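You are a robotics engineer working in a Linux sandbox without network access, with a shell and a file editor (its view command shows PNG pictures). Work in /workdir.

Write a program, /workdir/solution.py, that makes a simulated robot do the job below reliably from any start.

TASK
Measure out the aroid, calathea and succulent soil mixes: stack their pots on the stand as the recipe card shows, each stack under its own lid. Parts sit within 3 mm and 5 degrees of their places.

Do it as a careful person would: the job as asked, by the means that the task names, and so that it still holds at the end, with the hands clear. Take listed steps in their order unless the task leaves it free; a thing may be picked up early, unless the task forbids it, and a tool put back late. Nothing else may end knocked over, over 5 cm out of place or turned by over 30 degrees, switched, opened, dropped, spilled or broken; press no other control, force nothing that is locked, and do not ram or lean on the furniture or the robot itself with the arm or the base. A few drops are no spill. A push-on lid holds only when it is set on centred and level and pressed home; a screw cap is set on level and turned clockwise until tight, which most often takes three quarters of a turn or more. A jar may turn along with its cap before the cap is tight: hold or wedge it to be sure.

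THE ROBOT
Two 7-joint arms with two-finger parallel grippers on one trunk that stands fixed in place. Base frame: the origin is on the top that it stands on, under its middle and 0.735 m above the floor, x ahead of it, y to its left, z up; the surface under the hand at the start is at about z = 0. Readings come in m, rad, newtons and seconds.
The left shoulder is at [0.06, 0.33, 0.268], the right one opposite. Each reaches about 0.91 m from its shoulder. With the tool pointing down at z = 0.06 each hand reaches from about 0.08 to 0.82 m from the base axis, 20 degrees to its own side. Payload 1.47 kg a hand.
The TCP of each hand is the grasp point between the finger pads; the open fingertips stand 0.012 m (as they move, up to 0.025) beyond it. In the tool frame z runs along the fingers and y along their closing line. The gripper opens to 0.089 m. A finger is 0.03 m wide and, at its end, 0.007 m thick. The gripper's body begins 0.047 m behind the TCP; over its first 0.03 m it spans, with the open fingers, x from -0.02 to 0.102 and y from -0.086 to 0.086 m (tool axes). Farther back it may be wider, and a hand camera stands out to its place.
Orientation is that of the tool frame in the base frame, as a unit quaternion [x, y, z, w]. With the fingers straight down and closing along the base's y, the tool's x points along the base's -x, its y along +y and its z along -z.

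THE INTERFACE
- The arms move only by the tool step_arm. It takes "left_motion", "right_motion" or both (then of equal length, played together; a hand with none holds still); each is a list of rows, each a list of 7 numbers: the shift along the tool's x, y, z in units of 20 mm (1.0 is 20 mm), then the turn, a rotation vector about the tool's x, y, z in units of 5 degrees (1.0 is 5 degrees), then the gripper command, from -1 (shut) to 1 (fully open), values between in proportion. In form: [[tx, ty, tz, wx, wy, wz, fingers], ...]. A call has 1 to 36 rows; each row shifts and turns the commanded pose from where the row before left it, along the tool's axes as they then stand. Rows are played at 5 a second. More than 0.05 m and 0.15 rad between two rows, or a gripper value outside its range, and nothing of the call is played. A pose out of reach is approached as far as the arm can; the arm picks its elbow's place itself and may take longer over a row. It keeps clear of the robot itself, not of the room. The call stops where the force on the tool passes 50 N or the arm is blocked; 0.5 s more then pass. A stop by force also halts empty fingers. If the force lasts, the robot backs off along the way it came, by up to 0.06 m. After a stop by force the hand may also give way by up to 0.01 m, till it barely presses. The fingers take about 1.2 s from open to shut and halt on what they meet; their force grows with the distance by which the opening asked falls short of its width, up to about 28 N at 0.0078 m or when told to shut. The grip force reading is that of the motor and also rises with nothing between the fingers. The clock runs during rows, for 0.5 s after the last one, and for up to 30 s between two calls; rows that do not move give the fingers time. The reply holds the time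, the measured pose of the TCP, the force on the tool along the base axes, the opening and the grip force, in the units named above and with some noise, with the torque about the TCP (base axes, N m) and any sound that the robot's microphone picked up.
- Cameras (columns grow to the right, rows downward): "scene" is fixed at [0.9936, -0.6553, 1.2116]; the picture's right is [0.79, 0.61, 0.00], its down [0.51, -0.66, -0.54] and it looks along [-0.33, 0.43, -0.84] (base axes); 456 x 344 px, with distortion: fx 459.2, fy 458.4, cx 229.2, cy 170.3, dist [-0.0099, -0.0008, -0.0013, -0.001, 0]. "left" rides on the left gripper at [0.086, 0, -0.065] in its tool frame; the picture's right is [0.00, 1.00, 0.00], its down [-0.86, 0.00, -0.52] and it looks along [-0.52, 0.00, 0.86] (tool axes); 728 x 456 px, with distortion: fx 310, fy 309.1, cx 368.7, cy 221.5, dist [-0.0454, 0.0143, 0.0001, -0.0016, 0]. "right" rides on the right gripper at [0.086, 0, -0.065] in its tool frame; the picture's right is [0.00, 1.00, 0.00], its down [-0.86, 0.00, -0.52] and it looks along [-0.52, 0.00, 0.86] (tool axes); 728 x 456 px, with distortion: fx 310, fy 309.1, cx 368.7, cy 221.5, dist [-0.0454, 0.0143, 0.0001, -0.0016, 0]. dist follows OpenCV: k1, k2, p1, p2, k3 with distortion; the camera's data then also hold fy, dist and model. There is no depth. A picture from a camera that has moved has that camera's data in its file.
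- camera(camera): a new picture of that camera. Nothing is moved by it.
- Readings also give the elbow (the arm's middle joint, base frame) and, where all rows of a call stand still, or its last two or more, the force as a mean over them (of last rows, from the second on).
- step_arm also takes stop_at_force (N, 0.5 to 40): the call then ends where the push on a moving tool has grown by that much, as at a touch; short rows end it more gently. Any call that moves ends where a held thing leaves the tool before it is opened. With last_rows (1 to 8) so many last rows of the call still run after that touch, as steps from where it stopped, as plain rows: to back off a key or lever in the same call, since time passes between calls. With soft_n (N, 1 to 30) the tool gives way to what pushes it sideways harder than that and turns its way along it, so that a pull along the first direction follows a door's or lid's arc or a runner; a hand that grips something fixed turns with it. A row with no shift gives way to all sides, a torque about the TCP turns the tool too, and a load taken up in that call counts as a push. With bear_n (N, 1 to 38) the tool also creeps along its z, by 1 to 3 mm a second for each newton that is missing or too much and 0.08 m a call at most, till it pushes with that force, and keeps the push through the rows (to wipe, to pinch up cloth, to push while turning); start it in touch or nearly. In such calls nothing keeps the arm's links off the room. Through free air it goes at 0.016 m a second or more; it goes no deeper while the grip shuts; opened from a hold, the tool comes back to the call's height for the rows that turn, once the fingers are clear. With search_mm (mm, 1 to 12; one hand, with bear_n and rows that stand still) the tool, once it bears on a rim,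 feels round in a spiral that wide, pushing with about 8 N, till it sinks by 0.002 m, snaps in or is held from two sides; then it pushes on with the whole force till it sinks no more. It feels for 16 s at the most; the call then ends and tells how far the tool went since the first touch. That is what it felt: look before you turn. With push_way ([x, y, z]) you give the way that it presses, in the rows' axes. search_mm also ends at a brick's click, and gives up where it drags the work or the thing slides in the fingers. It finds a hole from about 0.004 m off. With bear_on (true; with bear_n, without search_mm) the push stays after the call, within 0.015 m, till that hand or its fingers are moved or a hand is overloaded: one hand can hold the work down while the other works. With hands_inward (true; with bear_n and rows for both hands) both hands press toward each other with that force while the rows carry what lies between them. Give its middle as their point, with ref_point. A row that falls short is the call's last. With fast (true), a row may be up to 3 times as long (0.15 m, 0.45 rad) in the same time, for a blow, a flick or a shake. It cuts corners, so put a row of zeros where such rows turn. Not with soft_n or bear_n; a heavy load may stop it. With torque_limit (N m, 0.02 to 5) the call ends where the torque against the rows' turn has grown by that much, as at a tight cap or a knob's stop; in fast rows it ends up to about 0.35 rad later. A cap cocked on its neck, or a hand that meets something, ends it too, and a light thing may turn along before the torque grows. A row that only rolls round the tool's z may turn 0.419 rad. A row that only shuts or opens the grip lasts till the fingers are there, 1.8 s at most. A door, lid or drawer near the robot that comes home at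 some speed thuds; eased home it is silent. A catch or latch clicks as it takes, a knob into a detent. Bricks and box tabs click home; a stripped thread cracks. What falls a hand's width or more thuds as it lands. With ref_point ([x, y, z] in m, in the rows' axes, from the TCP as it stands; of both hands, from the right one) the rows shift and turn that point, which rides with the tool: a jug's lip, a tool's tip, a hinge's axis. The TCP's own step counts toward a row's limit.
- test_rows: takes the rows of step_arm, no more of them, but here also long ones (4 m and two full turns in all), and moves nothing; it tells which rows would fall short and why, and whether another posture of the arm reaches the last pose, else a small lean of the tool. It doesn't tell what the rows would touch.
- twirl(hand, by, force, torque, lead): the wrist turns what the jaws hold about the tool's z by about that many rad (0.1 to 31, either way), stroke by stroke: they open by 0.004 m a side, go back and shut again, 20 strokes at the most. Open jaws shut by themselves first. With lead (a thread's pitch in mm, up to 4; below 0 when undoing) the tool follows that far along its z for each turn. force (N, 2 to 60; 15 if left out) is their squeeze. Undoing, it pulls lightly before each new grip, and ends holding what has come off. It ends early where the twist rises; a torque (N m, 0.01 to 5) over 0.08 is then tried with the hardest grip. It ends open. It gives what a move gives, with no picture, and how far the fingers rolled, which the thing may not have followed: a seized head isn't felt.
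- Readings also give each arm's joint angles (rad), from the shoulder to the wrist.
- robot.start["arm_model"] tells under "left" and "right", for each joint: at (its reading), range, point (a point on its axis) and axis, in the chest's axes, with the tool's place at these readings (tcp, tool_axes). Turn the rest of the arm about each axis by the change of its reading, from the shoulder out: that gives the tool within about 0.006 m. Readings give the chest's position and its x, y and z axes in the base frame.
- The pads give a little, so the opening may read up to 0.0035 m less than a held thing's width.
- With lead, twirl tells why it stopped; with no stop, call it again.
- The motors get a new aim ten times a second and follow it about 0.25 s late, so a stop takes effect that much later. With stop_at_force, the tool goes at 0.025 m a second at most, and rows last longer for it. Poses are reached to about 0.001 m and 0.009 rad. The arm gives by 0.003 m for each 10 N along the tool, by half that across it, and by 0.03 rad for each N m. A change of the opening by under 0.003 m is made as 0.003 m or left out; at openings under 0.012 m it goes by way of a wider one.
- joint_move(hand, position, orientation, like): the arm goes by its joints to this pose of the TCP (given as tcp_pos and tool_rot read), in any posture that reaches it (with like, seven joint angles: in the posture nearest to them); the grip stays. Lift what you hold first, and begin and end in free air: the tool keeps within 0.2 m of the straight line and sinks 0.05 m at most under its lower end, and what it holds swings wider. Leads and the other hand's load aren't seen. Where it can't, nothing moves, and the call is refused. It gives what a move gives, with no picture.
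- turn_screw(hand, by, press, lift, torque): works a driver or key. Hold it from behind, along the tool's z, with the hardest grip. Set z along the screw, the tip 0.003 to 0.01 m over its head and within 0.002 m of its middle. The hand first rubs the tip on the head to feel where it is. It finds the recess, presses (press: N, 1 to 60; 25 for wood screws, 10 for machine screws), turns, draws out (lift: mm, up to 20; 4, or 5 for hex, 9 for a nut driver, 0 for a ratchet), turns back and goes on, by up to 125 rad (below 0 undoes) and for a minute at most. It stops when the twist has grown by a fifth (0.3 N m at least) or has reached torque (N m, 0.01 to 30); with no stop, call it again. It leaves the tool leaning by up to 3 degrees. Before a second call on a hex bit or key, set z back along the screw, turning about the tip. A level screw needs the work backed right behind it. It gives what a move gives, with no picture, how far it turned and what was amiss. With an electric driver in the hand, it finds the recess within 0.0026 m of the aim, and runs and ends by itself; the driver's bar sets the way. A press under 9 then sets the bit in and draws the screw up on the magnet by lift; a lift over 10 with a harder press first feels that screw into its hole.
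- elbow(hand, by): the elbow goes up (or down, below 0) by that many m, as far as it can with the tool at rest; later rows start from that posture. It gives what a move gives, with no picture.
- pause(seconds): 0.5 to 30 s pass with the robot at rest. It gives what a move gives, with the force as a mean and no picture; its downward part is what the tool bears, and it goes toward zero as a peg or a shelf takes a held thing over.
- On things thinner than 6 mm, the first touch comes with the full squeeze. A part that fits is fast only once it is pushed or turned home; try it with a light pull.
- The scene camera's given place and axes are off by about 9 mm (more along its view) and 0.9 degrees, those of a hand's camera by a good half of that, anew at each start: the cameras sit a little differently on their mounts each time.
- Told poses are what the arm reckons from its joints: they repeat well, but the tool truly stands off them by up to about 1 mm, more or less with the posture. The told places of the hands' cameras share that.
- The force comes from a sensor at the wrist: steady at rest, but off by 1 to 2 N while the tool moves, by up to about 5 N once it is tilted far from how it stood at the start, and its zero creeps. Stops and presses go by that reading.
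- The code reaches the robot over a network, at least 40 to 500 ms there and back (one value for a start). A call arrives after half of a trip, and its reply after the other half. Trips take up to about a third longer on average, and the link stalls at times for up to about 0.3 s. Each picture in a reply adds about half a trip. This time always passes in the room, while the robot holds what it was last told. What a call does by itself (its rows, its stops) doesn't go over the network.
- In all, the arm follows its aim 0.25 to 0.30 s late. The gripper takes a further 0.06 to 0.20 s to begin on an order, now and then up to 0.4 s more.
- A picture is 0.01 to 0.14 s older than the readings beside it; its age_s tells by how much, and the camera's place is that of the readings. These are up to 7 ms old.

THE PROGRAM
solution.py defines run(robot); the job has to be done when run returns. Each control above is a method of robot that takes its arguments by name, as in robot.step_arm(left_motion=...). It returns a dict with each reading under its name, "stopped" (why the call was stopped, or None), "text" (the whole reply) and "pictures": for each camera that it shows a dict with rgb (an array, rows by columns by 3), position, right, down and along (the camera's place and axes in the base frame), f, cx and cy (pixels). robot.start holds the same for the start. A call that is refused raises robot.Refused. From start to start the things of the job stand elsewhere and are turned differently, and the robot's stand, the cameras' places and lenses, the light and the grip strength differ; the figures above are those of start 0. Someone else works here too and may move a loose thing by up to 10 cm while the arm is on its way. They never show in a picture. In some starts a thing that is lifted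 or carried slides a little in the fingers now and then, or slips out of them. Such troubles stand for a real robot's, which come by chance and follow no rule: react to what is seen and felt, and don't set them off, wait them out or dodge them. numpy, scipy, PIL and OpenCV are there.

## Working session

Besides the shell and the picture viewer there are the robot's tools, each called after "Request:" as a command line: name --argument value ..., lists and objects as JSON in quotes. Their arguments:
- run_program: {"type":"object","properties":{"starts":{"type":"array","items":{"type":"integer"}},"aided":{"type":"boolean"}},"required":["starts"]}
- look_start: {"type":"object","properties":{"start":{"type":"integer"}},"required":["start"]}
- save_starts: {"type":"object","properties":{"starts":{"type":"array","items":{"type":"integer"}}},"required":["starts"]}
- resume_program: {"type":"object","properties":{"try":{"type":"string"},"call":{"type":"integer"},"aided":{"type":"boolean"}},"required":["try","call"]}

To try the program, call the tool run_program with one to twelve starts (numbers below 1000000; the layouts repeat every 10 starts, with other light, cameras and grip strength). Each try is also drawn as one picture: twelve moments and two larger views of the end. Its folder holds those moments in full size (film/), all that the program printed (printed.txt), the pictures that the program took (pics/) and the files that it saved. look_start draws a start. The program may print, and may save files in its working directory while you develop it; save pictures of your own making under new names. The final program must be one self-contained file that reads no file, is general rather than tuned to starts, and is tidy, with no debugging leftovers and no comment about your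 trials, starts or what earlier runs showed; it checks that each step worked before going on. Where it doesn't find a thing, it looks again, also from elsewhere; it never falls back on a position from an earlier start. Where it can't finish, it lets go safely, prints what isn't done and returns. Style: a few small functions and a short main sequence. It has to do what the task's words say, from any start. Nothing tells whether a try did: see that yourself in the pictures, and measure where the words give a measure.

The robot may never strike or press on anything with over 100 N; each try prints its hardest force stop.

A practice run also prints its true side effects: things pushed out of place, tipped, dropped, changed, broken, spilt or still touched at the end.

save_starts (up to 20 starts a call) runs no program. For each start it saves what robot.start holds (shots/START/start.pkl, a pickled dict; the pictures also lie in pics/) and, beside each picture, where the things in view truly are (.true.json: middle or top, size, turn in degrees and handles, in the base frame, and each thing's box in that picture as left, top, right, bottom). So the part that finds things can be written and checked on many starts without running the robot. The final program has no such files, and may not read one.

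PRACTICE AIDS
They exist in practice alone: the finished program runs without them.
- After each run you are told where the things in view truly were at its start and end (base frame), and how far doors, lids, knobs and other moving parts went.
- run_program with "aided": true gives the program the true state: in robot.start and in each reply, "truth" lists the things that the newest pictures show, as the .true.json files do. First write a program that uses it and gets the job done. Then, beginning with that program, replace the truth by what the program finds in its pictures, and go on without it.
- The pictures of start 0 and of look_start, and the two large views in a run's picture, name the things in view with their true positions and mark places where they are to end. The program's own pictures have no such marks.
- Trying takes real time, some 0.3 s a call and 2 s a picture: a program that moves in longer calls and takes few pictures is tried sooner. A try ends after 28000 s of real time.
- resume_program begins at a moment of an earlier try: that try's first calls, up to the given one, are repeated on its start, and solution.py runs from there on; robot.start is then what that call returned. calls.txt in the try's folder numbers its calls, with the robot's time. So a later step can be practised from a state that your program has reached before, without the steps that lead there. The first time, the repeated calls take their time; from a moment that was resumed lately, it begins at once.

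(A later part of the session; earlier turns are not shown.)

```bash
cd /workdir; cat src/a_head.py src/b_view.py src/c_fit.py
```

```text
"""Stacks the soil pots on the stand as the recipe card shows, each stack under its lid."""
from dataclasses import dataclass, replace
from functools import cached_property

import cv2
import numpy as np
from scipy.optimize import least_squares, linear_sum_assignment
from scipy.spatial.transform import Rotation

MIXES = ("aroid", "calathea", "succulent")          # their rings and lids: green, purple, yellow
FILLS = ("coir", "bark", "perlite", "grit", "charcoal")
LEVEL, UP = np.eye(3)[:2], np.eye(3)[2]

RADIUS = 0.026          # of a pot or lid
POT_HEIGHT = 0.036
LID_HEIGHT = 0.020
FOOT = 0.006            # how deep a pot or lid sits in the one below
RING_RADIUS = 0.025
MAT_Z = 0.009
STAND_Z = MAT_Z + 0.024
RING_Z = STAND_Z + FOOT / 2
CAMERA_AT = np.array([0.086, 0.0, -0.065])          # tool frame
WIDE_OPEN, GRASP_OPENING, RELEASE_OPENING = 0.0888, 0.072, 0.068
GRASP_HEIGHT = 0.031    # of the TCP over a held thing's foot
FRONT_X = 0.51          # in front of the stand
CARRY_Z, CARRY_STRIDE = 0.09, 0.03
SHOULDER = np.array([0.06, 0.33])                   # of the left arm
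REST = (0.46, 0.45, 0.3)
REST_JOINTS = [0.7, -0.34, -0.86, 2.05, -0.26, 1.33, -0.06]     # keeps the shoulder off the card
SEEN = 0.21             # the least score of a fit with which a thing counts as seen from close by
ATTEMPTS = 12


def unit(v):
    return v / np.linalg.norm(v, axis=-1, keepdims=True)


def circle(n):
    a = np.linspace(0, 2 * np.pi, n, endpoint=False)
    return np.stack([np.cos(a), np.sin(a), 0 * a], -1)


def lattice(*axes):
    return np.stack(np.meshgrid(*axes, indexing="ij"), -1)


def span(half, step):
    return np.arange(-round(half / step), round(half / step) + 1) * step


def patch(middle, half_x, half_y, step):
    """A level grid of points around middle."""
    return lattice(span(half_x, step), span(half_y, step), [0.0])[:, :, 0] + middle


def apart(a, b):
    """The level distance between points."""
    return np.linalg.norm(a[..., :2] - b[..., :2], axis=-1)


class Setback(Exception):
    """A step did not work out."""

# ---------------------------------------------------------------- pictures

class View:
    """A hand camera's picture, with the camera's place corrected by its mount error."""

    def __init__(self, picture, tcp, tool, opening, mount):
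        self.picture, self.tcp, self.tool, self.opening = picture, tcp, tool, opening
        self.rgb = picture["rgb"].astype(np.float32)
        axes = np.array([picture["right"], picture["down"], picture["along"]]).T
        self.told_axes = Rotation.from_matrix(axes).as_matrix()
        self.remount(mount)

    def remount(self, mount):
        self.place = self.picture["position"] + self.told_axes @ mount[:3]
        self.axes = self.told_axes @ Rotation.from_rotvec(mount[3:]).as_matrix()
        return self

    def pixels(self, points):
        local = (points - self.place) @ self.axes
        depth = np.maximum(local[..., 2], 1e-3)
        x, y = local[..., 0] / depth, local[..., 1] / depth
        k1, k2, p1, p2, k3 = self.picture["dist"]
        r = np.minimum(x * x + y * y, 3.0)
        scale = 1 + r * (k1 + r * (k2 + r * k3))
        u = x * scale + 2 * p1 * x * y + p2 * (r + 2 * x * x)
        v = y * scale + 2 * p2 * x * y + p1 * (r + 2 * y * y)
        p = self.picture
        return np.stack([p["f"] * u + p["cx"], p["fy"] * v + p["cy"]], -1)

    def sample(self, image, points):
        """The image's values where the points show; zero outside the picture."""
        return read(image, self.pixels(points))

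    def follows(self, curves, detail):
        """For each curve: the sum of the edge strength along it, and how many of its pieces show."""
        uv = self.pixels(curves)
        middles, (du, dv) = (uv[:, 1:] + uv[:, :-1]) / 2, np.moveaxis(unit(np.diff(uv, axis=1) + 1e-9), -1, 0)
        edge = read(self.edges[detail], middles)
        return np.array([edge[..., 0] * (du * du - dv * dv) + edge[..., 1] * 2 * du * dv, read(self.clear, middles)]).sum(2)

    @cached_property
    def clear(self):
        """1 where the open gripper does not hide the room."""
        mask = np.ones(self.rgb.shape[:2], np.float32)
        if self.opening < 2 * RADIUS + 0.004:
            return mask
        inner, tip = self.opening / 2 - 0.001, tip_length(self.opening) + 0.002
        for side in (-1, 1):
            for corners in ([(inner, tip), (inner + 0.01, tip), (inner, tip - 0.05), (inner + 0.02, tip - 0.045)],
                            [(inner, tip - 0.045), (inner + 0.022, tip - 0.04), (inner + 0.045, -0.06), (0.02, -0.055)],
                            [(0, -0.044), (0.055, -0.044), (0, -0.06), (0.055, -0.06)]):
                box = np.array([(x, side * y, z) for x in (-0.017, 0.017) for y, z in corners])
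                hull = cv2.convexHull(self.pixels(self.tcp + box @ self.tool.T).astype(np.int32))
                cv2.fillConvexPoly(mask, hull, 0)
        return mask

    @cached_property
    def edges(self):
        """The edge field, from coarse to fine."""
        field = edge_field(self.rgb) * self.clear[..., None]
        return [cv2.GaussianBlur(field, (0, 0), blur) for blur in (2.5, 1.2)] + [field]


def read(image, uv):
    values = cv2.remap(image, uv.astype(np.float32).reshape(-1, uv.shape[-2], 2), None, cv2.INTER_LINEAR)
    return values.reshape(uv.shape[:-1] + image.shape[2:])


def edge_field(rgb):
    """Edge strength (0 to 1) times the cosine and sine of twice the edge's direction."""
    light = np.log(cv2.GaussianBlur(rgb, (0, 0), 0.8) + 15)
    dx, dy = (cv2.Sobel(light, cv2.CV_32F, *order, scale=1 / 8) for order in ((1, 0), (0, 1)))
    xx, yy, xy = ((a * b).sum(2) for a, b in ((dx, dx), (dy, dy), (dx, dy)))
    return np.dstack([yy - xx, -2 * xy]) / np.sqrt((xx + yy + 0.03 ** 2) * (xx + yy + 0.2 ** 2))[..., None]


def tip_length(opening):
    """How far the fingertips stand beyond the TCP."""
    return np.sqrt(0.055 ** 2 - (opening / 2 - 0.009) ** 2) - 0.029


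def tint(rgb, mix):
    """How much a colour leans toward that of a mix's ring."""
    r, g, b = np.moveaxis(rgb + 8, -1, 0)
    yellow = np.maximum((np.minimum(r, g) - b) / (abs(np.maximum(r, g) - b) + 15), 0.3)
    return ((g - r) / (g + r), (b - g) / (b + g), yellow)[mix]


# ---------------------------------------------------------------- the stand

def find_ring(view, mix, near, reach):
    """The middle of a mix's ring, taken to lie level with near, or None."""
    grid = patch(near, reach + 0.034, reach + 0.034, 0.001)
    radii = np.linalg.norm(patch(0, 0.034, 0.034, 0.001), axis=2)
    pattern = np.exp(-((radii - RING_RADIUS) / 0.0025) ** 2).astype(np.float32)
    match = cv2.matchTemplate(tint(view.sample(view.rgb, grid), mix), pattern, cv2.TM_CCOEFF,
                              mask=(radii < 0.034).astype(np.float32))
    i, j = np.unravel_index(match.argmax(), match.shape)
    middle, rays, steps = grid[i + 34, j + 34], circle(72), RING_RADIUS + span(0.0076, 0.0002)
    for _ in range(2):
        values = tint(view.sample(view.rgb, middle + rays[:, None] * steps[:, None]), mix)
        low, high = np.median(values[:, [0, 1, -2, -1]]), np.median(values.max(1))
        weights = np.clip((values - low) / (high - low + 1e-6) * 2.5 - 0.75, 0, 1)
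        found = weights @ steps / (weights.sum(1) + 1e-9)
        fit = least_squares(lambda q: q[0] + rays[:, :2] @ q[1:] - found, [RING_RADIUS, 0, 0],
                            loss="cauchy", f_scale=0.0002)
        middle = middle + [fit.x[1], fit.x[2], 0]
    good = np.mean(abs(fit.fun) < 0.0006) > 0.75 and abs(fit.x[0] - RING_RADIUS) < 0.003 and high - low > 0.08
    return middle if good else None


def calibrate(views, rings):
    """The camera's mount error and the rings' middles that explain all the views."""
    mount = np.zeros(6)

    def unpack(q):
        return q[:6], np.c_[q[6:12].reshape(3, 2), [RING_Z, RING_Z, q[12]]]

    def misses(q):
        error, middles = unpack(q)
        return np.concatenate([view.remount(error).pixels(middles[mix]) - uv for view, mix, uv in seen]
                              + [error[:3] * 20, error[3:] * 20])

    for reach in (0.035, 0.02, 0.008):
        found = [(view, mix, find_ring(view.remount(mount), mix, rings[mix], reach))
                 for view in views for mix in range(3)]
        seen = [(view, mix, view.pixels(middle)) for view, mix, middle in found if middle is not None]
        if len(seen) < 6:
            raise Setback("the rings were seen too seldom")
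        fit = least_squares(misses, np.r_[mount, rings[:, :2].ravel(), rings[2, 2]],
                            loss="soft_l1", f_scale=0.5, x_scale=0.001)
        mount, rings = unpack(fit.x)
    if len(seen) < 1.5 * len(views) or np.median(abs(fit.fun)) > 0.8:
        raise Setback("the pictures of the rings did not agree")
    for view in views:
        view.remount(mount)
    return mount, rings


# ---------------------------------------------------------------- pots and lids

# Visible arcs: radius, depth under the top, and from and to which angle off the camera's side.
POT_EDGES = [(0.026, 0.0012, 0, 360), (0.026, 0.0087, -72, 72), (0.026, 0.0085, 108, 252)]
LID_EDGES = [(0.0263, 0.0017, 0, 360), (0.0265, 0.0142, -60, 60)]
LYING_EDGES = [(0.026, 0.001, -88, 88), (0.026, 0.0088, -80, 80), (0.0203, 0.036, -80, 80)]


@dataclass(eq=False)
class Thing:
    """A pot or lid: the middle of its top, and its axis from foot to top."""
    lid: bool
    top: np.ndarray
    axis: np.ndarray
    score: float = 0.0
    name: str = "part"

    @property
    def height(self):
        return LID_HEIGHT if self.lid else POT_HEIGHT

    @property
    def foot(self):
        return self.top - self.axis * self.height

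    @property
    def middle(self):
        return self.top - self.axis * self.height / 2

    @property
    def tilt(self):
        return np.degrees(np.arccos(np.clip(self.axis[2], -1, 1)))

    @property
    def lying(self):
        return abs(self.axis[2]) < 0.5

    @property
    def on_mat(self):
        """Whether it stands on the mat, rather than lying there or standing on something else."""
        return not self.lying and self.foot[2] < MAT_Z + 0.014


def moved(thing, turn, shift):
    return replace(thing, top=turn @ thing.top + shift, axis=turn @ thing.axis)


def outline(view, thing, tops, axes):
    """Curves of the edges that a pot (its label's two borders) or a lid shows, for each pose."""
    side = unit(np.cross(axes, view.place - tops + 1e-7))
    frame = np.stack([np.cross(side, axes), side, axes], 1)
    curves = []
    for radius, depth, start, end in LID_EDGES if thing.lid else LYING_EDGES if thing.lying else POT_EDGES:
        a = np.radians(np.arange(start, end + 1, 4))
        curves.append(tops[:, None] + np.c_[radius * np.cos(a), radius * np.sin(a), 0 * a - depth] @ frame)
    return curves


def agreement(views, thing, tops, axes, detail):
    """How well the pictures' edges follow the outline, for each pose."""
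    along, shown = sum(view.follows(curve, detail) for view in views for curve in outline(view, thing, tops, axes))
    return along / np.maximum(shown, 100)


def fit(views, thing, shifts, turns=(), reach=None):
    """The best pose near thing's, shifted only along shifts and turned only about turns.

    With reach (a number of 1 mm steps for each shift and turn) that whole range is searched first."""
    ways = np.array([np.r_[s, 0, 0, 0] for s in shifts] + [np.r_[0, 0, 0, t / RADIUS] for t in turns])
    near, top, axis = [[0, -1, 1]] * len(ways), thing.top, thing.axis
    stages = [([span(r, 1) for r in reach], 0, 0.001, 1)] if reach else []
    for steps, detail, size, rounds in stages + [(near, 1, 0.001, 8), (near, 2, 0.0004, 8), (near, 2, 0.00015, 8)]:
        moves = lattice(*steps).reshape(-1, len(ways)) @ ways * size
        for _ in range(rounds):
            tops, axes = top + moves[:, :3], unit(axis + np.cross(moves[:, 3:], axis))
            scores = agreement(views, thing, tops, axes, detail)
            top, axis = tops[scores.argmax()], axes[scores.argmax()]
            if scores.argmax() == 0:
                break
    return replace(thing, top=top, axis=axis, score=scores.max())


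def fit_free(views, thing):
    return fit(views, thing, np.eye(3), [UP] if thing.lying else LEVEL)


def fit_resting(views, thing):
    """The pose of a thing near this one that stands on the mat, or leans on something."""
    guess = replace(thing, top=np.r_[thing.top[:2], MAT_Z + thing.height], axis=UP)
    upright = fit(views, guess, 1.5 * LEVEL, reach=(7, 7))
    leaning = [fit(views, replace(guess, top=upright.top - 0.003 * UP, axis=unit(UP + 0.35 * way)), 1.5 * LEVEL, reach=(4, 4))
               for way in circle(8)]
    if thing.tilt > 5:
        leaning.append(fit(views, thing, LEVEL))
    best = fit_free(views, max(leaning, key=lambda t: t.score))
    return best if best.tilt > 8 and best.score > (1.0 if thing.tilt > 5 else 1.25) * upright.score else upright


def fit_fallen(views, place):
    """The pose of a thing near place that lies on its side, or stands at any height."""
    x, y, _ = place
    lying = [Thing(False, [x, y, MAT_Z + RADIUS] + axis * POT_HEIGHT / 2, axis) for axis in circle(12)]
    fits = [fit(views, guess, 3 * LEVEL, [4 * UP], reach=(6, 6, 1)) for guess in lying]
    fits += [fit(views, Thing(lid, np.array([x, y, 0.052]), UP), 3 * np.eye(3), reach=(5, 5, 10)) for lid in (False, True)]
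    return max((fit_free(views, guess) for guess in fits), key=lambda t: t.score)


def round_places(views, grid, threshold):
    """The points of a level 1.5 mm grid around which the pictures show a pot-sized circle, best first."""
    x, y, _ = np.moveaxis(patch(0, 0.033, 0.033, 0.0015), -1, 0)
    angle, ring = np.arctan2(y, x), np.exp(-((np.hypot(x, y) - RADIUS + 0.0005) / 0.002) ** 2)
    seen = [cv2.erode(view.sample(view.clear, grid), np.ones((5, 5))) for view in views]
    field = sum(edge_field(view.sample(view.rgb, grid)) * mask[..., None] for view, mask in zip(views, seen))
    votes = []
    for sector in (0, np.pi / 3, 2 * np.pi / 3):
        weight = ring * np.cos(angle - sector) ** 8
        weight /= weight.sum()
        along = (cv2.filter2D(field[..., 0], -1, weight * np.cos(2 * angle))
                 - cv2.filter2D(field[..., 1], -1, weight * np.sin(2 * angle)))
        votes.append(along / np.maximum(cv2.filter2D(sum(seen), -1, weight), 1))
    votes = np.min(votes, 0)
    peaks = (votes == cv2.dilate(votes, np.ones((25, 25)))) & (votes > threshold)
    return grid[peaks][np.argsort(-votes[peaks])]


# How the middle of a top differs from the mat, in logarithms: brightness, red over green,
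# green over blue, and the spread of brightness; each with its usual scatter.
LOOKS = {"coir": ((-0.71, 0.27, -0.03, 0.13), (0.2, 0.05, 0.03, 0.06)),
         "bark": ((-0.57, 0.36, 0.16, 0.37), (0.2, 0.06, 0.04, 0.1)),
         "perlite": ((0.15, 0.01, -0.1, 0.18), (0.2, 0.03, 0.025, 0.06)),
         "grit": ((-0.05, 0.07, 0.0, 0.39), (0.2, 0.03, 0.025, 0.1)),
         "charcoal": ((-0.89, 0.02, -0.12, 0.23), (0.2, 0.03, 0.03, 0.08)),
         "aroid": ((-0.4, -0.56, 0.34, 0.7), (0.25, 0.17, 0.15, 0.3)),
         "calathea": ((0.0, 0.34, -0.59, 0.34), (0.2, 0.12, 0.15, 0.2)),
         "succulent": ((-0.05, 0.22, 1.05, 0.17), (0.25, 0.08, 0.2, 0.15))}


def unlikeness(views, middle):
    """For each name in LOOKS, how unlike it the top at middle looks in the views with least glare."""
    disc = (middle + circle(24)[:, None] * np.linspace(0.003, 0.014, 12)[:, None]).reshape(-1, 3)
    mat = patch(np.array([0.5, 0.03, MAT_Z]), 0.13, 0.36, 0.005)
    looks = []
    for view in views:
        if view.sample(view.clear, disc).min() > 0.99 and unit(view.place - middle)[2] > 0.6:
            light = np.log(view.sample(view.rgb, disc) + 5)
            ground = np.median(view.sample(view.rgb, mat)[view.sample(view.clear, mat) > 0.99], 0)
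            r, g, b = np.median(light, 0) - np.log(ground + 5)
            looks.append([(r + g + b) / 3, r - g, g - b, np.ptp(np.percentile(light.mean(1), [15, 85]))])
    darker = np.array(sorted(looks)[:(len(looks) + 1) // 2] or [[9] * 4])
    return {name: np.log(1 + (((darker - mean) / scatter) ** 2).sum(1) / 4).mean() for name, (mean, scatter) in LOOKS.items()}
```

```bash
cd /workdir; cat src/d_card.py src/e_arm.py src/f_table.py
```

```text
# ---------------------------------------------------------------- the recipe card

CARD_HALF_WIDTH, CARD_LENGTH, CARD_LEAN = 0.212, 0.304, np.radians(30)
CARD_COLUMNS, CARD_ROW = (-0.132, 0.0, 0.132), 0.0393
PRINT = {"coir": (0.52, 0.33, 0.27), "bark": (1.0, 0.63, 0.25), "perlite": (1.03, 1.05, 1.08),
         "grit": (0.63, 0.66, 0.7), "charcoal": (0.23, 0.23, 0.24), "aroid": (0.33, 0.6, 0.4),
         "calathea": (0.59, 0.39, 0.73), "succulent": (0.98, 0.85, 0.27)}       # as parts of the paper's colour


def on_card(poses, across, up):
    """Points of the card's face, for poses (x, y, yaw) of the middle of its lower edge."""
    x, y, yaw = np.moveaxis(poses[..., None], -2, 0)
    back = up * np.sin(CARD_LEAN)
    return np.stack(np.broadcast_arrays(x - across * np.sin(yaw) - back * np.cos(yaw),
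                                        y + across * np.cos(yaw) - back * np.sin(yaw), up * np.cos(CARD_LEAN)), -1)


def find_card(view):
    """The pose at which the card's border and its columns' borders fit the picture best."""
    t = np.linspace(0, 1, 13)
    lines = [(CARD_HALF_WIDTH * (2 * t - 1), up) for up in (0.0, 0.011, CARD_LENGTH)]
    lines += [(side * CARD_HALF_WIDTH, CARD_LENGTH * t) for side in (-1, 1)]
    lines += [(column + side * 0.0595, 0.04 + 0.15 * t) for column in CARD_COLUMNS for side in (-1, 1)]
    pose = np.array([0.28, 0.0, 0.0])
    for detail, reach, step in ((0, (0.07, 0.16, 0.27), (0.005, 0.005, 0.03)), (1, (0.005, 0.005, 0.03), (0.001, 0.001, 0.006))):
        poses = pose + lattice(*map(span, reach, step)).reshape(-1, 3)
        scores = np.concatenate([sum(view.follows(on_card(part, *line), detail)[0] for line in lines)
                                 for part in np.array_split(poses, 4)])
        pose = poses[scores.argmax()]
    return pose


def read_card(view, pose):
    """Each mix's fillings from the bottom up, or None if a column makes no sense."""
    def colours(across, up, half_width, half_height):
        spot = patch(np.array([across, up, 0]), half_width, half_height, 0.001).reshape(-1, 3)
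        return view.sample(view.rgb, on_card(pose, spot[:, 0], spot[:, 1]))

    def ink(across, up):
        """The print colour that covers most of a strip."""
        paper = np.mean([np.percentile(colours(across + side, up, 0.003, 0.008), 75, 0) for side in (-0.067, 0.067)], 0)
        shades = colours(across, up, 0.056, 0.008) / paper
        shares = {name: np.mean(np.linalg.norm(shades - PRINT[name], axis=1) < 0.19) for name in PRINT}
        return max(shares, key=shares.get) if max(shares.values()) > 0.2 else None

    recipe = {}
    for column in CARD_COLUMNS:
        fills = []
        for up in 0.0365 + CARD_ROW * np.arange(6):
            lid = ink(column, up + 0.011)
            if lid in MIXES and set(fills) <= set(FILLS):
                recipe[lid] = fills
                break
            fills.append(ink(column, up + 0.027))
    return [recipe[mix] for mix in MIXES] if len(recipe) == len(MIXES) else None


# ---------------------------------------------------------------- the arms
# A pose is (x, y, z, yaw, pitch) in m and degrees, fingers down. At yaw 180 the camera is
# on the far side of the hand and looks back toward the robot; positive pitch raises it.

def tool_axes(poses):
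    return Rotation.from_euler("ZY", poses[..., 3:] + [0, 180], degrees=True).as_matrix()


def lifted(pose, by):
    return pose + [0, 0, by, 0, 0]


def at_least(pose, height):
    return lifted(pose, max(height - pose[2], 0))


def line(start, goal, stride=0.04):
    """Poses from start (left out) to goal, no more than one row apart."""
    rows = max(np.linalg.norm(goal[:3] - start[:3]) / stride, np.linalg.norm(goal[3:] - start[3:]) / 7.5, 1)
    return np.linspace(start, goal, int(np.ceil(rows)) + 1)[1:]


class Arm:
    def __init__(self, robot, hand):
        self.robot, self.hand, self.side = robot, hand, 1 if hand == "left" else -1
        self.width = WIDE_OPEN          # the opening asked for
        self.mount = np.zeros(6)        # the camera's mount error
        self.rings = None               # the stand's rings as this arm sees them
        self.held = None                # what it holds, in the tool frame
        self.seen = None                # the same, as the camera last saw it
        self.note(robot.start)

    def note(self, reply):
        self.tcp, self.turn, self.joints, self.opening = (
            np.array(reply[f"{self.hand}_{key}"]) for key in ("tcp_pos", "tool_rot", "joint angles", "opening"))
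        self.tool = Rotation.from_quat(self.turn).as_matrix()
        yaw = self.side * np.degrees(np.arctan2(-self.tool[0, 1], self.tool[1, 1]))
        self.pose = np.r_[self.tcp, self.side * ((yaw + 30) % 360 - 30), np.degrees(np.arcsin(self.tool[2, 0]))]

    def mirrored(self, x, y, z, yaw=180, pitch=0):
        """A pose given for the left arm, for this arm."""
        return np.array([x, self.side * y, z, self.side * yaw, pitch])

    def play(self, poses, **options):
        """Runs through the poses; tells why it stopped early, if it did."""
        turns = Rotation.from_matrix([self.tool, *tool_axes(poses)])
        shifts = turns[:-1].inv().apply(np.diff([self.tcp, *poses[:, :3]], axis=0))
        rows = np.c_[shifts / 0.02, (turns[:-1].inv() * turns[1:]).as_rotvec(degrees=True) / 5,
                     np.full(len(poses), 2 * self.width / WIDE_OPEN - 1)]
        for first in range(0, len(rows), 36):
            reply = self.robot.step_arm(**{f"{self.hand}_motion": rows[first:first + 36].tolist()}, **options)
            self.note(reply)
            if reply["stopped"]:
                return reply["stopped"]
        return None

    def move(self, *goals, stride=0.04):
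        """Goes through free air, resting a moment at each goal."""
        legs = [np.r_[line(start, goal, stride), [goal]] for start, goal in zip((self.pose, *goals), goals)]
        stopped = self.play(np.concatenate(legs))
        if stopped or np.linalg.norm(self.tcp - goals[-1][:3]) > 0.015:
            raise Setback(stopped or "a place was out of reach")

    def settle(self, goal, within=0.0004):
        for _ in range(4):
            self.move(goal)
            if apart(self.tcp, goal) < within:
                break

    def feel(self, goal, stride, force):
        """Goes toward goal until it touches something; tells whether it did."""
        return self.play(line(self.pose, goal, stride), stop_at_force=force) is not None

    def fingers(self, width):
        self.width = width
        self.play(np.tile(self.pose, (6, 1)))

    def grips(self):
        """Whether the shut fingers have a pot or lid between them."""
        self.play(np.tile(self.pose, (3, 1)))
        return abs(self.opening - 2 * RADIUS) < 0.004

    def rest(self):
        """Goes by its joints to the rest posture, from which rows let the elbow wander."""
        pose = self.mirrored(*REST)
        turn = Rotation.from_matrix(tool_axes(pose)).as_quat()
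        try:
            self.note(self.robot.joint_move(hand=self.hand, position=pose[:3].tolist(), orientation=turn.tolist(),
                                            like=REST_JOINTS))
        except self.robot.Refused as refusal:
            raise Setback(f"the {self.hand} arm could not take its rest posture") from refusal

    def reaches(self, points):
        return abs(apart(points, self.mirrored(*SHOULDER, 0)) - 0.48) < 0.19

    def look(self):
        picture = self.robot.camera(camera=self.hand)["pictures"][self.hand]
        return View(picture, self.tcp, self.tool, self.opening, self.mount)

    def in_room(self, thing):
        return moved(thing, self.tool, self.tcp)

    def in_hand(self, thing):
        return moved(thing, self.tool.T, -self.tool.T @ self.tcp)

    def pose_for(self, foot):
        """The pose that stands the held thing with its foot there; one taken lying is tipped up till it rights itself."""
        yaw, pitch = (120, 55) if self.held.lying else (180, np.degrees(np.arcsin(self.held.axis[0])))
        pose = self.mirrored(0, 0, 0, yaw, pitch)
        return np.r_[foot - tool_axes(pose) @ self.held.foot, pose[3:]]

    def outline(self):
        """Points on the gripper and on what it holds, in the tool frame."""
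        half = (RADIUS if self.held else self.width / 2)
        boxes = [((-0.015, 0.015), (half, half + 0.009), (0.024, -0.01)),          # finger
                 ((-0.016, 0.016), (half, half + 0.018), (-0.018, -0.035)),
                 ((-0.02, 0.02), (half, half + 0.044), (-0.04, -0.08)),            # linkage
                 ((-0.032, 0.032), (0, 0.054), (-0.047, -0.16)),                   # body
                 ((0.04, 0.104), (0, 0.02), (-0.045, -0.11)),                      # camera
                 ((-0.059, -0.03), (0, 0.024), (-0.078, -0.15)),
                 ((-0.045, 0.045), (0, 0.045), (-0.2, -0.3))]                      # wrist
        points = np.concatenate([lattice(*(np.linspace(*ends, 3) for ends in box)).reshape(-1, 3) for box in boxes])
        points = np.r_[points, points * [1, -1, 1]]
        return np.r_[points, self.held.foot + RADIUS * np.cross(self.held.axis, circle(12))] if self.held else points


# ---------------------------------------------------------------- the table

class Table:
    """What is known to stand on the table."""

    def __init__(self):
        self.card = np.array([0.32, 0.0, 0.0])
        self.rings = np.zeros((0, 3))
        self.recipe = None
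        self.stacks = [[] for _ in MIXES]
        self.loose = []

    def missing(self):
        """The parts still to place as (turn, mix, name): the pots level by level, then the lids."""
        return sorted((level if name in FILLS else 10 + mix, mix, name) for mix in range(3)
                      for level, name in enumerate(self.recipe[mix] + [MIXES[mix]]) if level >= len(self.stacks[mix]))

    def gaps(self, points, but=None):
        """How far each point is from the nearest thing."""
        x, y, yaw = self.card
        ahead, across = np.moveaxis((points[..., :2] - [x, y]) @ [[np.cos(yaw), -np.sin(yaw)], [np.sin(yaw), np.cos(yaw)]], -1, 0)
        z = points[..., 2]
        gaps = [np.max([ahead * np.cos(CARD_LEAN) + z * np.sin(CARD_LEAN), abs(across) - CARD_HALF_WIDTH,
                        z - CARD_LENGTH * np.cos(CARD_LEAN)], 0), z - MAT_Z + 0.02]
        for ring in self.rings:
            gaps.append(np.maximum((abs(points[..., :2] - ring[:2] - [0.009, 0]) - [0.056, 0.064]).max(-1), z - STAND_Z - FOOT))
        for thing in self.loose + sum(self.stacks, []):
            if thing is not but:
                lean = np.sin(np.radians(thing.tilt))
                gaps.append(np.maximum(apart(points, thing.middle) - RADIUS - lean * thing.height / 2,
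                                       z - thing.top[2] - lean * RADIUS))
        return np.min(gaps, 0)

    def room(self, arm, poses, but=None):
        """For each pose, how far the gripper and its load stay from everything."""
        return self.gaps(poses[:, None, :3] + arm.outline() @ tool_axes(poses).transpose(0, 2, 1), but).min(1)

    def spots(self, arm, height):
        """Points over the mat, away from its edges, within the arm's reach."""
        spots = patch(np.r_[0.49, self.rings[1, 1], height], 0.12, 0.4, 0.02).reshape(-1, 3)
        return spots[arm.reaches(spots)]

    def seat(self, arm, mix):
        """Where the foot of the next part of a stack belongs, as this arm sees it."""
        stack = self.stacks[mix]
        off_ring = stack[-1].top - self.rings[mix] if stack else np.zeros(3)
        return np.r_[(arm.rings[mix] + off_ring / 2)[:2], STAND_Z + len(stack) * (POT_HEIGHT - FOOT)]


def travel(arm, table, goal, stride=0.04):
    """Goes up, across and down to goal, by the lowest way that is clear."""
    front = np.r_[max(FRONT_X + 0.01, arm.tcp[0]), arm.pose[1:]]
    for height in np.arange(CARRY_Z, 0.32, 0.01):
        for way in [[arm.pose, goal]] + [[arm.pose, front, goal]] * int(arm.reaches(front)):
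            way = [at_least(pose, height) for pose in way]
            if min(table.room(arm, line(a, b, 0.015)).min() for a, b in zip(way, way[1:])) > 0.014:
                return arm.move(*way, goal, stride=stride)
    return arm.move(at_least(arm.pose, 0.32), at_least(goal, 0.32), goal, stride=stride)


def park(arm, table):
    """Rises above everything, toward the arm's own side, and takes the rest posture."""
    if abs(arm.joints - REST_JOINTS).max() > 0.05:
        travel(arm, table, at_least((2 * arm.pose + arm.mirrored(*REST)) / 3, REST[2]))
        arm.rest()


def look_from(arm, table, pose):
    travel(arm, table, pose)
    return arm.look()


def look_over(arm, table, point, yaw=180):
    """A picture of a point from nearly straight above, from as near as there is room."""
    pose = np.r_[point + 0.09 * UP, arm.side * yaw, 0]
    pose[:3] -= 0.05 * tool_axes(pose)[:, 0]
    reach = pose[:2] - SHOULDER * [1, arm.side]
    pose[:2] += unit(reach) * max(0.27 - np.linalg.norm(reach), 0)      # nearer, the elbow swings far back
    poses = np.array([lifted(pose, by) for by in np.arange(0, 0.2, 0.01)])
    return look_from(arm, table, poses[np.argmax(table.room(arm, poses) > 0.016)])


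SURVEY = [(0.5, 0.42, 0.27, 180, 15), (0.46, 0.42, 0.27, 260, 15), (0.47, 0.16, 0.27, 260, 15), (0.5, 0.12, 0.27, 180, 15),
          (0.47, 0.08, 0.27, 90, 15), (0.48, 0.32, 0.27, 90, 15), (0.42, 0.3, 0.27, 180, 5)]


def overview(arm, table, attempt):
    """Pictures of the arm's side of the table, from other places at each attempt."""
    arm.width = WIDE_OPEN
    park(arm, table)
    aside = 0.03 * circle(5)[2 * attempt % 5] * (attempt > 0)
    return [look_from(arm, table, arm.mirrored(x + aside[0], y + aside[1], *rest)) for x, y, *rest in SURVEY]


def find_stand(arm, table, wide, attempt):
    """Finds the rings, and from them the error of the arm's camera."""
    first = look_from(arm, table, np.array([0.4 + 0.03 * (attempt % 3), 0.04, 0.27, arm.side * 180, 25]))
    rings = [find_ring(first, mix, np.array([0.42, 0.04, RING_Z]), 0.25) for mix in range(3)]
    if any(ring is None for ring in rings):
        raise Setback("the stand was not found")
    close = [look_over(arm, table, ring + 0.01 * UP) for ring in rings]
    turned = [look_over(arm, table, rings[1] + rise * UP, yaw) for rise, yaw in ((0.02, 260), (0.12, 225), (0.02, 90))]
    arm.mount, arm.rings = calibrate([first] + close + turned + wide, np.array(rings))
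    table.rings = arm.rings


def find_recipe(arm, table):
    """Reads the card until two readings agree."""
    readings = []
    for y in (0.06, 0.0, 0.1, 0.03, -0.03):
        view = look_from(arm, table, np.array([0.41, y, 0.325, arm.side * 180, -32]))
        pose = find_card(view)
        recipe = read_card(view, pose)
        if recipe and recipe in readings:
            table.card, table.recipe = pose, recipe
            return
        readings.append(recipe)
    raise Setback("the card could not be read")


def find_thing(views, place):
    """The pot or lid that the pictures show near place, or None."""
    views = [view for view in views if view.sample(view.clear, place[None]) > 0.5]
    if not views:
        return None
    unlike = unlikeness(views, place)
    resting = fit_resting(views, Thing(min(unlike, key=unlike.get) in MIXES, place, UP))
    if resting.score < 0.42 or resting.tilt:
        fallen = fit_fallen(views, place)
        if not fallen.on_mat and fallen.score > max(0.28, (1.05 if resting.tilt else 1.25) * resting.score):
            return fallen
    return resting if resting.score > 0.18 and min(unlike.values()) < 2 else None


def find_things(table, views):
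    """The loose things in the pictures, the best seen first."""
    places = round_places(views, patch(np.array([0.45, 0.0, 0.036]), 0.21, 0.6, 0.0015), 0.095)
    found = [find_thing(views, place) for place in places if table.gaps(place + 0.01 * UP) > 0]
    things = []
    for thing in sorted(filter(None, found), key=lambda thing: -thing.score):
        if table.gaps(np.array([thing.top, thing.middle])).max() > 0.008 and all(apart(thing.middle, other.middle) > 0.04 for other in things):
            things.append(thing)
    return things


def name_things(views, things, wanted):
    """Names the things after the wanted parts that they look like."""
    unlike = [unlikeness(views, thing.top - (not thing.lid) * 0.009 * thing.axis) for thing in things]
    costs = np.minimum([[costs[name] for name in wanted] for costs in unlike], 1.8).reshape(len(things), len(wanted))
    for row, column in zip(*linear_sum_assignment(costs)):
        if costs[row, column] < 1.8 and things[row].lid == (wanted[column] in MIXES):
            things[row].name = wanted[column]
```

```bash
cd /workdir; cat src/g_job.py src/z_dev.py
```

```text
# ---------------------------------------------------------------- picking and placing

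def grasp_pose(thing, yaw):
    x, y, z = thing.middle + thing.axis * 0.004
    return np.array([x, y, max(z - 0.004 + GRASP_HEIGHT - thing.height / 2, MAT_Z + 0.028), yaw, 0])


def best_grasp(arm, table, thing):
    """The grasp with most room; a leaning thing is taken across its lean, a lying one with its top toward the camera."""
    outward = np.degrees(np.arctan2(arm.side * thing.top[1] - SHOULDER[1], thing.top[0] - SHOULDER[0]))
    lean, yaws = arm.side * np.degrees(np.arctan2(thing.axis[1], thing.axis[0])), np.arange(60, 301, 15)
    if thing.tilt > 5:
        yaws = (lean + np.array([180] if thing.lying else [0, 180]) + 30) % 360 - 30
    poses = np.array([grasp_pose(thing, arm.side * yaw) for yaw in yaws])
    merit = np.minimum(table.room(arm, poses, thing), 0.02) - 2e-5 * abs(yaws - 180) - (abs(yaws - 180 - outward) > 115)
    return poses[merit.argmax()]


def refit(views, thing):
    """The thing's pose from close pictures; it has to be where it was."""
    found = (fit_resting if thing.on_mat else fit_free)(views, thing)
    if found.score < SEEN or apart(found.top, thing.top) > 0.012:
        raise Setback(f"the {thing.name} was no longer in its place")
    return found


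def see_held(arm, near):
    """The held thing's pose in the tool frame, as the camera sees it now."""
    view, thing = arm.look(), arm.in_room(near)
    ray, across = unit(thing.top - view.place), arm.tool[:, 1]
    shifts = [3 * ray, np.cross(ray, across), 0.5 * across]
    same = fit([view], thing, shifts)
    slid = fit([view], thing, shifts, [1.5 * across], reach=(4, 14, 1, 8))
    return arm.in_hand(slid if slid.score > 1.15 * same.score else same)


def pick(arm, table, thing):
    arm.width = GRASP_OPENING
    pose = best_grasp(arm, table, thing)
    above = look_over(arm, table, thing.top, arm.side * pose[3])
    found = refit([above], thing)
    over = at_least(grasp_pose(found, pose[3]), found.top[2] + 0.035 + RADIUS * np.sin(np.radians(found.tilt)))
    beside = look_from(arm, table, over)
    found = refit([above, beside], found)
    if found.tilt == 0:
        found = fit([above], found, LEVEL)
    if fit([beside], found, LEVEL).score < SEEN:
        raise Setback(f"the {thing.name} was no longer in its place")
    pose = grasp_pose(found, pose[3])
    arm.settle(np.r_[pose[:2], over[2:]], 0.001)
    if arm.feel(pose, 0.005, 5):
        raise Setback(f"a finger met something beside the {thing.name}")
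    arm.fingers(0)
    table.loose.remove(thing)
    if not abs(arm.opening - 2 * RADIUS) < 0.004:
        raise Setback(f"the {thing.name} was not gripped")
    arm.held = arm.in_hand(found)
    arm.held = replace(arm.held, top=arm.held.top * [1, 0, 1], axis=unit(arm.held.axis * [1, 0, 1]))


def check_grip(arm):
    """Takes a first look at the held thing."""
    arm.seen = see_held(arm, arm.held)
    if arm.seen.score < SEEN:
        raise Setback(f"the {arm.held.name} was gripped badly")
    if np.linalg.norm(arm.seen.foot - arm.held.foot) > 0.003:
        arm.held = arm.seen


def sits_well(arm):
    """Whether the held thing stands upright and far enough out of the fingers to be stacked."""
    return abs(arm.held.axis[0]) < 0.07 and arm.held.foot[2] > GRASP_HEIGHT - 0.0035


def check_held(arm):
    """Follows a slide of the held thing in the fingers; tells whether it still sits well."""
    seen = see_held(arm, arm.seen)
    if seen.score < SEEN:
        raise Setback(f"the {arm.held.name} was not in the fingers as it should be")
    slid, ray = seen.foot - arm.seen.foot, unit(seen.top - CAMERA_AT)
    if abs(np.cross(slid, ray)[1]) > 0.0008 or np.linalg.norm(slid) > 0.0025:
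        arm.held = replace(arm.held, top=arm.held.top + (seen.top - arm.seen.top) * [1, 0, 1],
                           axis=unit(arm.held.axis + seen.axis - arm.seen.axis))
        arm.seen = seen
    return sits_well(arm)


def let_go(arm):
    """Opens the fingers and rises clear of what they held."""
    arm.held = None
    arm.fingers(RELEASE_OPENING)
    arm.move(lifted(arm.pose, 0.05))


def free_spot(arm, table):
    """The nearest spot of the mat with room to set the held thing down."""
    spots = table.spots(arm, MAT_Z)
    if arm.held.lying:
        spots = spots[(spots[:, 0] > FRONT_X) & (arm.side * spots[:, 1] > 0.15)]      # there the arm can slant the hand
    room = table.room(arm, np.array([arm.pose_for(spot + 0.01 * UP) for spot in spots]))
    return spots[np.argmax(np.minimum(room, 0.02) - 0.02 * apart(spots, arm.tcp))]


def set_down(arm, table):
    """Stands the held thing upright on the mat; where it meets something unseen, it tries another spot."""
    for _ in range(4):
        spot = free_spot(arm, table)
        travel(arm, table, arm.pose_for(spot + 0.045 * UP), CARRY_STRIDE)
        arm.feel(arm.pose_for(spot - 0.012 * UP), 0.002, 3)
        if arm.in_room(arm.held).foot[2] < MAT_Z + 0.016:
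            break
        table.loose.append(Thing(False, spot + POT_HEIGHT * UP, UP))
    table.loose.append(replace(arm.held, top=spot + arm.held.height * UP, axis=UP))
    let_go(arm)


def safest_way(arm, table, thing, mix):
    """The risk and the two points of the way to a stack that leads least over other things."""
    front = np.r_[FRONT_X, arm.side * max(arm.side * table.rings[mix, 1], -0.14), 0.025]
    vias, risk = table.spots(arm, front[2]), 0
    for end in (np.r_[thing.top[:2], front[2]], front):
        gaps = table.gaps(np.linspace(end, vias, 25), thing)
        risk += apart(vias, end) * (0.03 + np.clip((RADIUS + 0.01 - gaps) / 0.01, 0, 1).mean(0))
    return risk.min(), [vias[risk.argmin()], front]


def carry(arm, table, way):
    for x, y, _ in way:
        travel(arm, table, np.array([x, y, CARRY_Z, arm.side * 180, 0]), CARRY_STRIDE)


def insert(arm, seat):
    """Lowers the held thing into its seat, trying places around it where it lands on the rim.

    Tells whether it is in; it is not if it has slid too far in the fingers."""
    over = arm.pose_for(seat + (FOOT + 0.016) * UP)
    arm.move(at_least(arm.pose, over[2]), over, stride=CARRY_STRIDE)
    for offset in np.r_[[[0, 0, 0]], 0.0012 * circle(6), 0.0024 * circle(10)]:
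        if not check_held(arm):
            return False
        arm.settle(arm.pose_for(seat + offset + (FOOT + 0.003) * UP))
        if not arm.feel(arm.pose_for(seat + offset - 0.008 * UP), 0.001, 3):
            break
        if arm.in_room(arm.held).foot[2] < seat[2] + 0.0035:
            return True
        arm.move(lifted(arm.pose, 0.005))
    raise Setback(f"the {arm.held.name} did not go into its seat")


def deliver(arm, seat):
    """Tells whether the held thing may be on its stack: inserted, or slipped out over it."""
    try:
        return insert(arm, seat)
    except Setback:
        if arm.grips():
            raise
        return True


def check_stack(arm, table, mix, thing):
    """Looks whether thing sits on its stack; if it sits there askew, it counts as loose."""
    seat = table.seat(arm, mix)
    expected = replace(thing, top=seat + thing.height * UP, axis=UP)
    views = [look_over(arm, table, expected.top)]
    views.append(look_from(arm, table, np.r_[expected.top + 0.055 * UP, arm.side * 180, 0]))
    seated = fit(views[:1], expected, LEVEL, reach=(3, 3))
    upright = fit(views, seated, np.eye(3))
    free = fit_free(views, fit(views, expected, 1.5 * np.eye(3), reach=(8, 8, 6)))
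    in_place = apart(seated.top, seat) < 0.003 and abs(upright.top[2] - expected.top[2]) < 0.005
    if in_place and upright.score > max(0.24, 0.8 * free.score):
        table.stacks[mix].append(replace(seated, top=seated.top - arm.rings[mix] + table.rings[mix]))
    elif free.score > 0.25 and free.top[2] > expected.top[2] - 0.005:
        table.loose.append(free)
    else:
        raise Setback(f"the {thing.name} was not on its stack")


# ---------------------------------------------------------------- the job

def survey(arms, table, attempt):
    """Finds the stand and reads the card, unless that is done, and finds the loose parts."""
    views = []
    for arm in arms:
        park(arm, table)
    for arm in arms:
        wide = overview(arm, table, attempt)
        if arm.rings is None:
            find_stand(arm, table, wide, attempt)
        if table.recipe is None:
            find_recipe(arm, table)
        park(arm, table)
        views += wide
    table.loose = []
    table.loose = find_things(table, views)
    name_things(views, [thing for thing in table.loose if thing.on_mat], [name for *_, name in table.missing()])


def arm_for(arms, thing):
    return arms[0] if thing.top[1] > 0 else arms[1]


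def stand_up(arms, table):
    """Where a part is lacking and something has fallen, stands that on the mat for the next survey."""
    fallen = [thing for thing in table.loose if not thing.on_mat]
    if fallen and sum(thing.name in LOOKS for thing in table.loose) < len(table.missing()):
        arm = arm_for(arms, fallen[0])
        pick(arm, table, fallen[0])
        set_down(arm, table)
        raise Setback("a fallen part had to be stood up")


def next_part(arms, table):
    """Of the parts whose turn it is, the one with the safest way: its arm, itself, its mix and that way."""
    missing, choices = table.missing(), []
    for turn, mix, name in missing:
        for thing in table.loose:
            if turn == missing[0][0] and thing.name == name:
                arm = arm_for(arms, thing)
                risk, way = safest_way(arm, table, thing, mix)
                choices.append((risk, (arm, thing, mix, way)))
    if not choices:
        raise Setback(f"no {missing[0][2]} was found")
    return min(choices, key=lambda choice: choice[0])[1]


def add_part(arms, table):
    """Puts the next part on its stack; one that sits badly in the fingers is set down to be taken anew."""
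    arm, thing, mix, way = next_part(arms, table)
    pick(arm, table, thing)
    check_grip(arm)
    if sits_well(arm):
        carry(arm, table, way)
    if check_held(arm) and deliver(arm, table.seat(arm, mix)):
        let_go(arm)
        check_stack(arm, table, mix, thing)
    else:
        set_down(arm, table)
    park(arm, table)


def build(arms, table, attempt):
    survey(arms, table, attempt)
    stand_up(arms, table)
    for _ in range(2 * len(table.missing()) + 2):
        if not table.missing():
            return
        add_part(arms, table)
    raise Setback("the parts kept sitting badly in the fingers")


def back_off(arm, table):
    """Sets down what is still held, and takes the open hand out of the way."""
    if arm.width < RELEASE_OPENING:
        if arm.grips() and arm.held and arm.tcp[2] > 0.05:
            set_down(arm, table)
        else:
            let_go(arm)
    park(arm, table)


def works(step, *arguments):
    try:
        step(*arguments)
    except Setback as setback:
        print(f"Setback: {setback}.")
        return False
    return True


def run(robot):
    arms, table = [Arm(robot, "left"), Arm(robot, "right")], Table()
    for arm in arms:
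        works(arm.rest)
    for attempt in range(ATTEMPTS):
        if works(build, arms, table, attempt):
            print("The three stacks stand under their lids.")
            return
        for arm in arms:
            any(works(back_off, arm, table) for _ in range(3))
    left = ", ".join(f"{name} for {MIXES[mix]}" for _, mix, name in table.missing()) if table.recipe else "everything"
    print(f"Not done: {left}.")


# ================= development only
import pickle as _pk, time as _tm, traceback as _tb
np.set_printoptions(precision=1, suppress=True, linewidth=200)
_LOG, _SH, _ST = open("log.txt", "w"), [], {"t": 0, "calls": 0, "j1": {}}
def _log(*a): print("%4d %5.0f" % (_ST["calls"], _ST["t"]), *a, file=_LOG, flush=True)
def _d(t): return "%s top%s tilt%.0f s%.2f" % (t.name, t.top * 1000, t.tilt, t.score)
def _h(t): return "foot%s pitch%.1f s%.2f" % (t.foot * 1000, np.degrees(np.arcsin(t.axis[0])), t.score)
_note = Arm.note
def note(self, reply):
    _note(self, reply); _ST["t"] = reply.get("time_s", 0); self.reply = reply
    e = reply[self.hand + "_elbow"]; v = np.array([self.joints[0], -self.joints[0], e[0], -abs(e[1]), e[2]])
    _ST["j1"][self.hand] = np.minimum(_ST["j1"].get(self.hand, v), v)
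    if reply.get("truth"): _ST["truth"] = reply["truth"]
    if "sound" in reply.get("text", "") or "thud" in reply.get("text", ""): _log("SOUND", [l for l in reply["text"].splitlines() if "sound" in l or "thud" in l])
    if "text" in reply and _ST["t"]: _ST["calls"] += 1
    if reply.get("stopped") and "as was asked" not in reply["stopped"]: _log("STOP", self.hand, reply["stopped"][:110], self.tcp * 1000, self.opening)
Arm.note = note
def look(self):
    o = self.robot.camera(camera=self.hand); p = o["pictures"][self.hand]; _ST["calls"] += 1
    import sys
    f, tags = sys._getframe(1), []
    while f and len(tags) < 6: tags.append(f.f_code.co_name); f = f.f_back
    _SH.append(dict({k: v for k, v in p.items() if k != "rgb"}, jpg=cv2.imencode(".png", p["rgb"], [cv2.IMWRITE_PNG_COMPRESSION, 1])[1], hand=self.hand, tag=[t for t in tags if t not in ("w", "<listcomp>")],
                    truth=o.get("truth"), tcp=self.tcp, rot=self.tool, opening=self.opening, mount=self.mount, call=_ST["calls"], j=self.joints,
                    held=self.held and self.in_room(self.held).__dict__))
    if self.held and o.get("truth"):
        m = self.in_room(self.held).middle; t = min(o["truth"], key=lambda t: np.linalg.norm(t["centre"] - m))
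        _log("      truth-held", self.tool.T @ (t["centre"] - m) * 1000, "tilt", t["tilt"])
    return View(p, self.tcp, self.tool, self.opening, self.mount)
Arm.look = look
_feel = Arm.feel
def feel(self, goal, stride, force):
    r = _feel(self, goal, stride, force)
    if r or self.held: _log("   feel", r, "tcp-goal", (self.tcp - goal[:3]) * 1000, "F", np.array(self.reply[self.hand + "_force"]), "foot z %.1f" % (self.in_room(self.held).foot[2] * 1000) if self.held else "")
    return r
Arm.feel = feel
def _wrap(name, before=None, after=None):
    f = globals()[name]
    def w(*a, **k):
        if before: _log(name, before(*a))
        try: r = f(*a, **k)
        except Setback as e:
            _log("SETBACK in", name, e, "pic", len(_SH)); raise
        if after: _log("  ", name, "->", after(r, *a))
        return r
    globals()[name] = w
_wrap("find_stand", None, lambda r, arm, t, *a: (arm.hand, arm.mount * 1000, arm.rings.ravel() * 1000))
_wrap("find_recipe", None, lambda r, arm, t: (t.recipe, t.card * 1000))
_wrap("survey", None, lambda r, arms, t, *a: "pic %d\n" % len(_SH) + "\n".join("        " + _d(t) for t in t.loose))
_wrap("pick", lambda arm, t, th: "%s %s pic %d" % (arm.hand, _d(th), len(_SH)), lambda r, arm, *a: "yaw %.0f op %.1f j1 %.2f held %s" % (arm.pose[3], arm.opening * 1000, arm.joints[0], _h(arm.held)))
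_wrap("refit", None, lambda r, *a: _d(r))
_wrap("see_held", None, lambda r, *a: _h(r))
_wrap("set_down", lambda arm, t: arm.hand)
_wrap("insert", lambda arm, seat: seat * 1000, lambda r, *a: r)
_wrap("carry", lambda arm, t, way: np.array(way)[:, :2].ravel() * 1000)
_wrap("check_stack", None, lambda r, arm, t, mix, th: "n=%d " % len(t.stacks[mix]) + (t.stacks[mix] and "%s off %s" % (_d(t.stacks[mix][-1]), (t.stacks[mix][-1].top - t.rings[mix])[:2] * 1000) or ""))
_run = run
def run(robot):
    try: _run(robot)
    except Exception:
        _log(_tb.format_exc()); print(_tb.format_exc()[-600:])
    _log("END j1min,-j1max,elbow x,-y,z", {k: (v * 100).round() for k, v in _ST["j1"].items()}, "cpu %.0f" % _tm.process_time()); _pk.dump(_SH, open("shots.pkl", "wb"))
```

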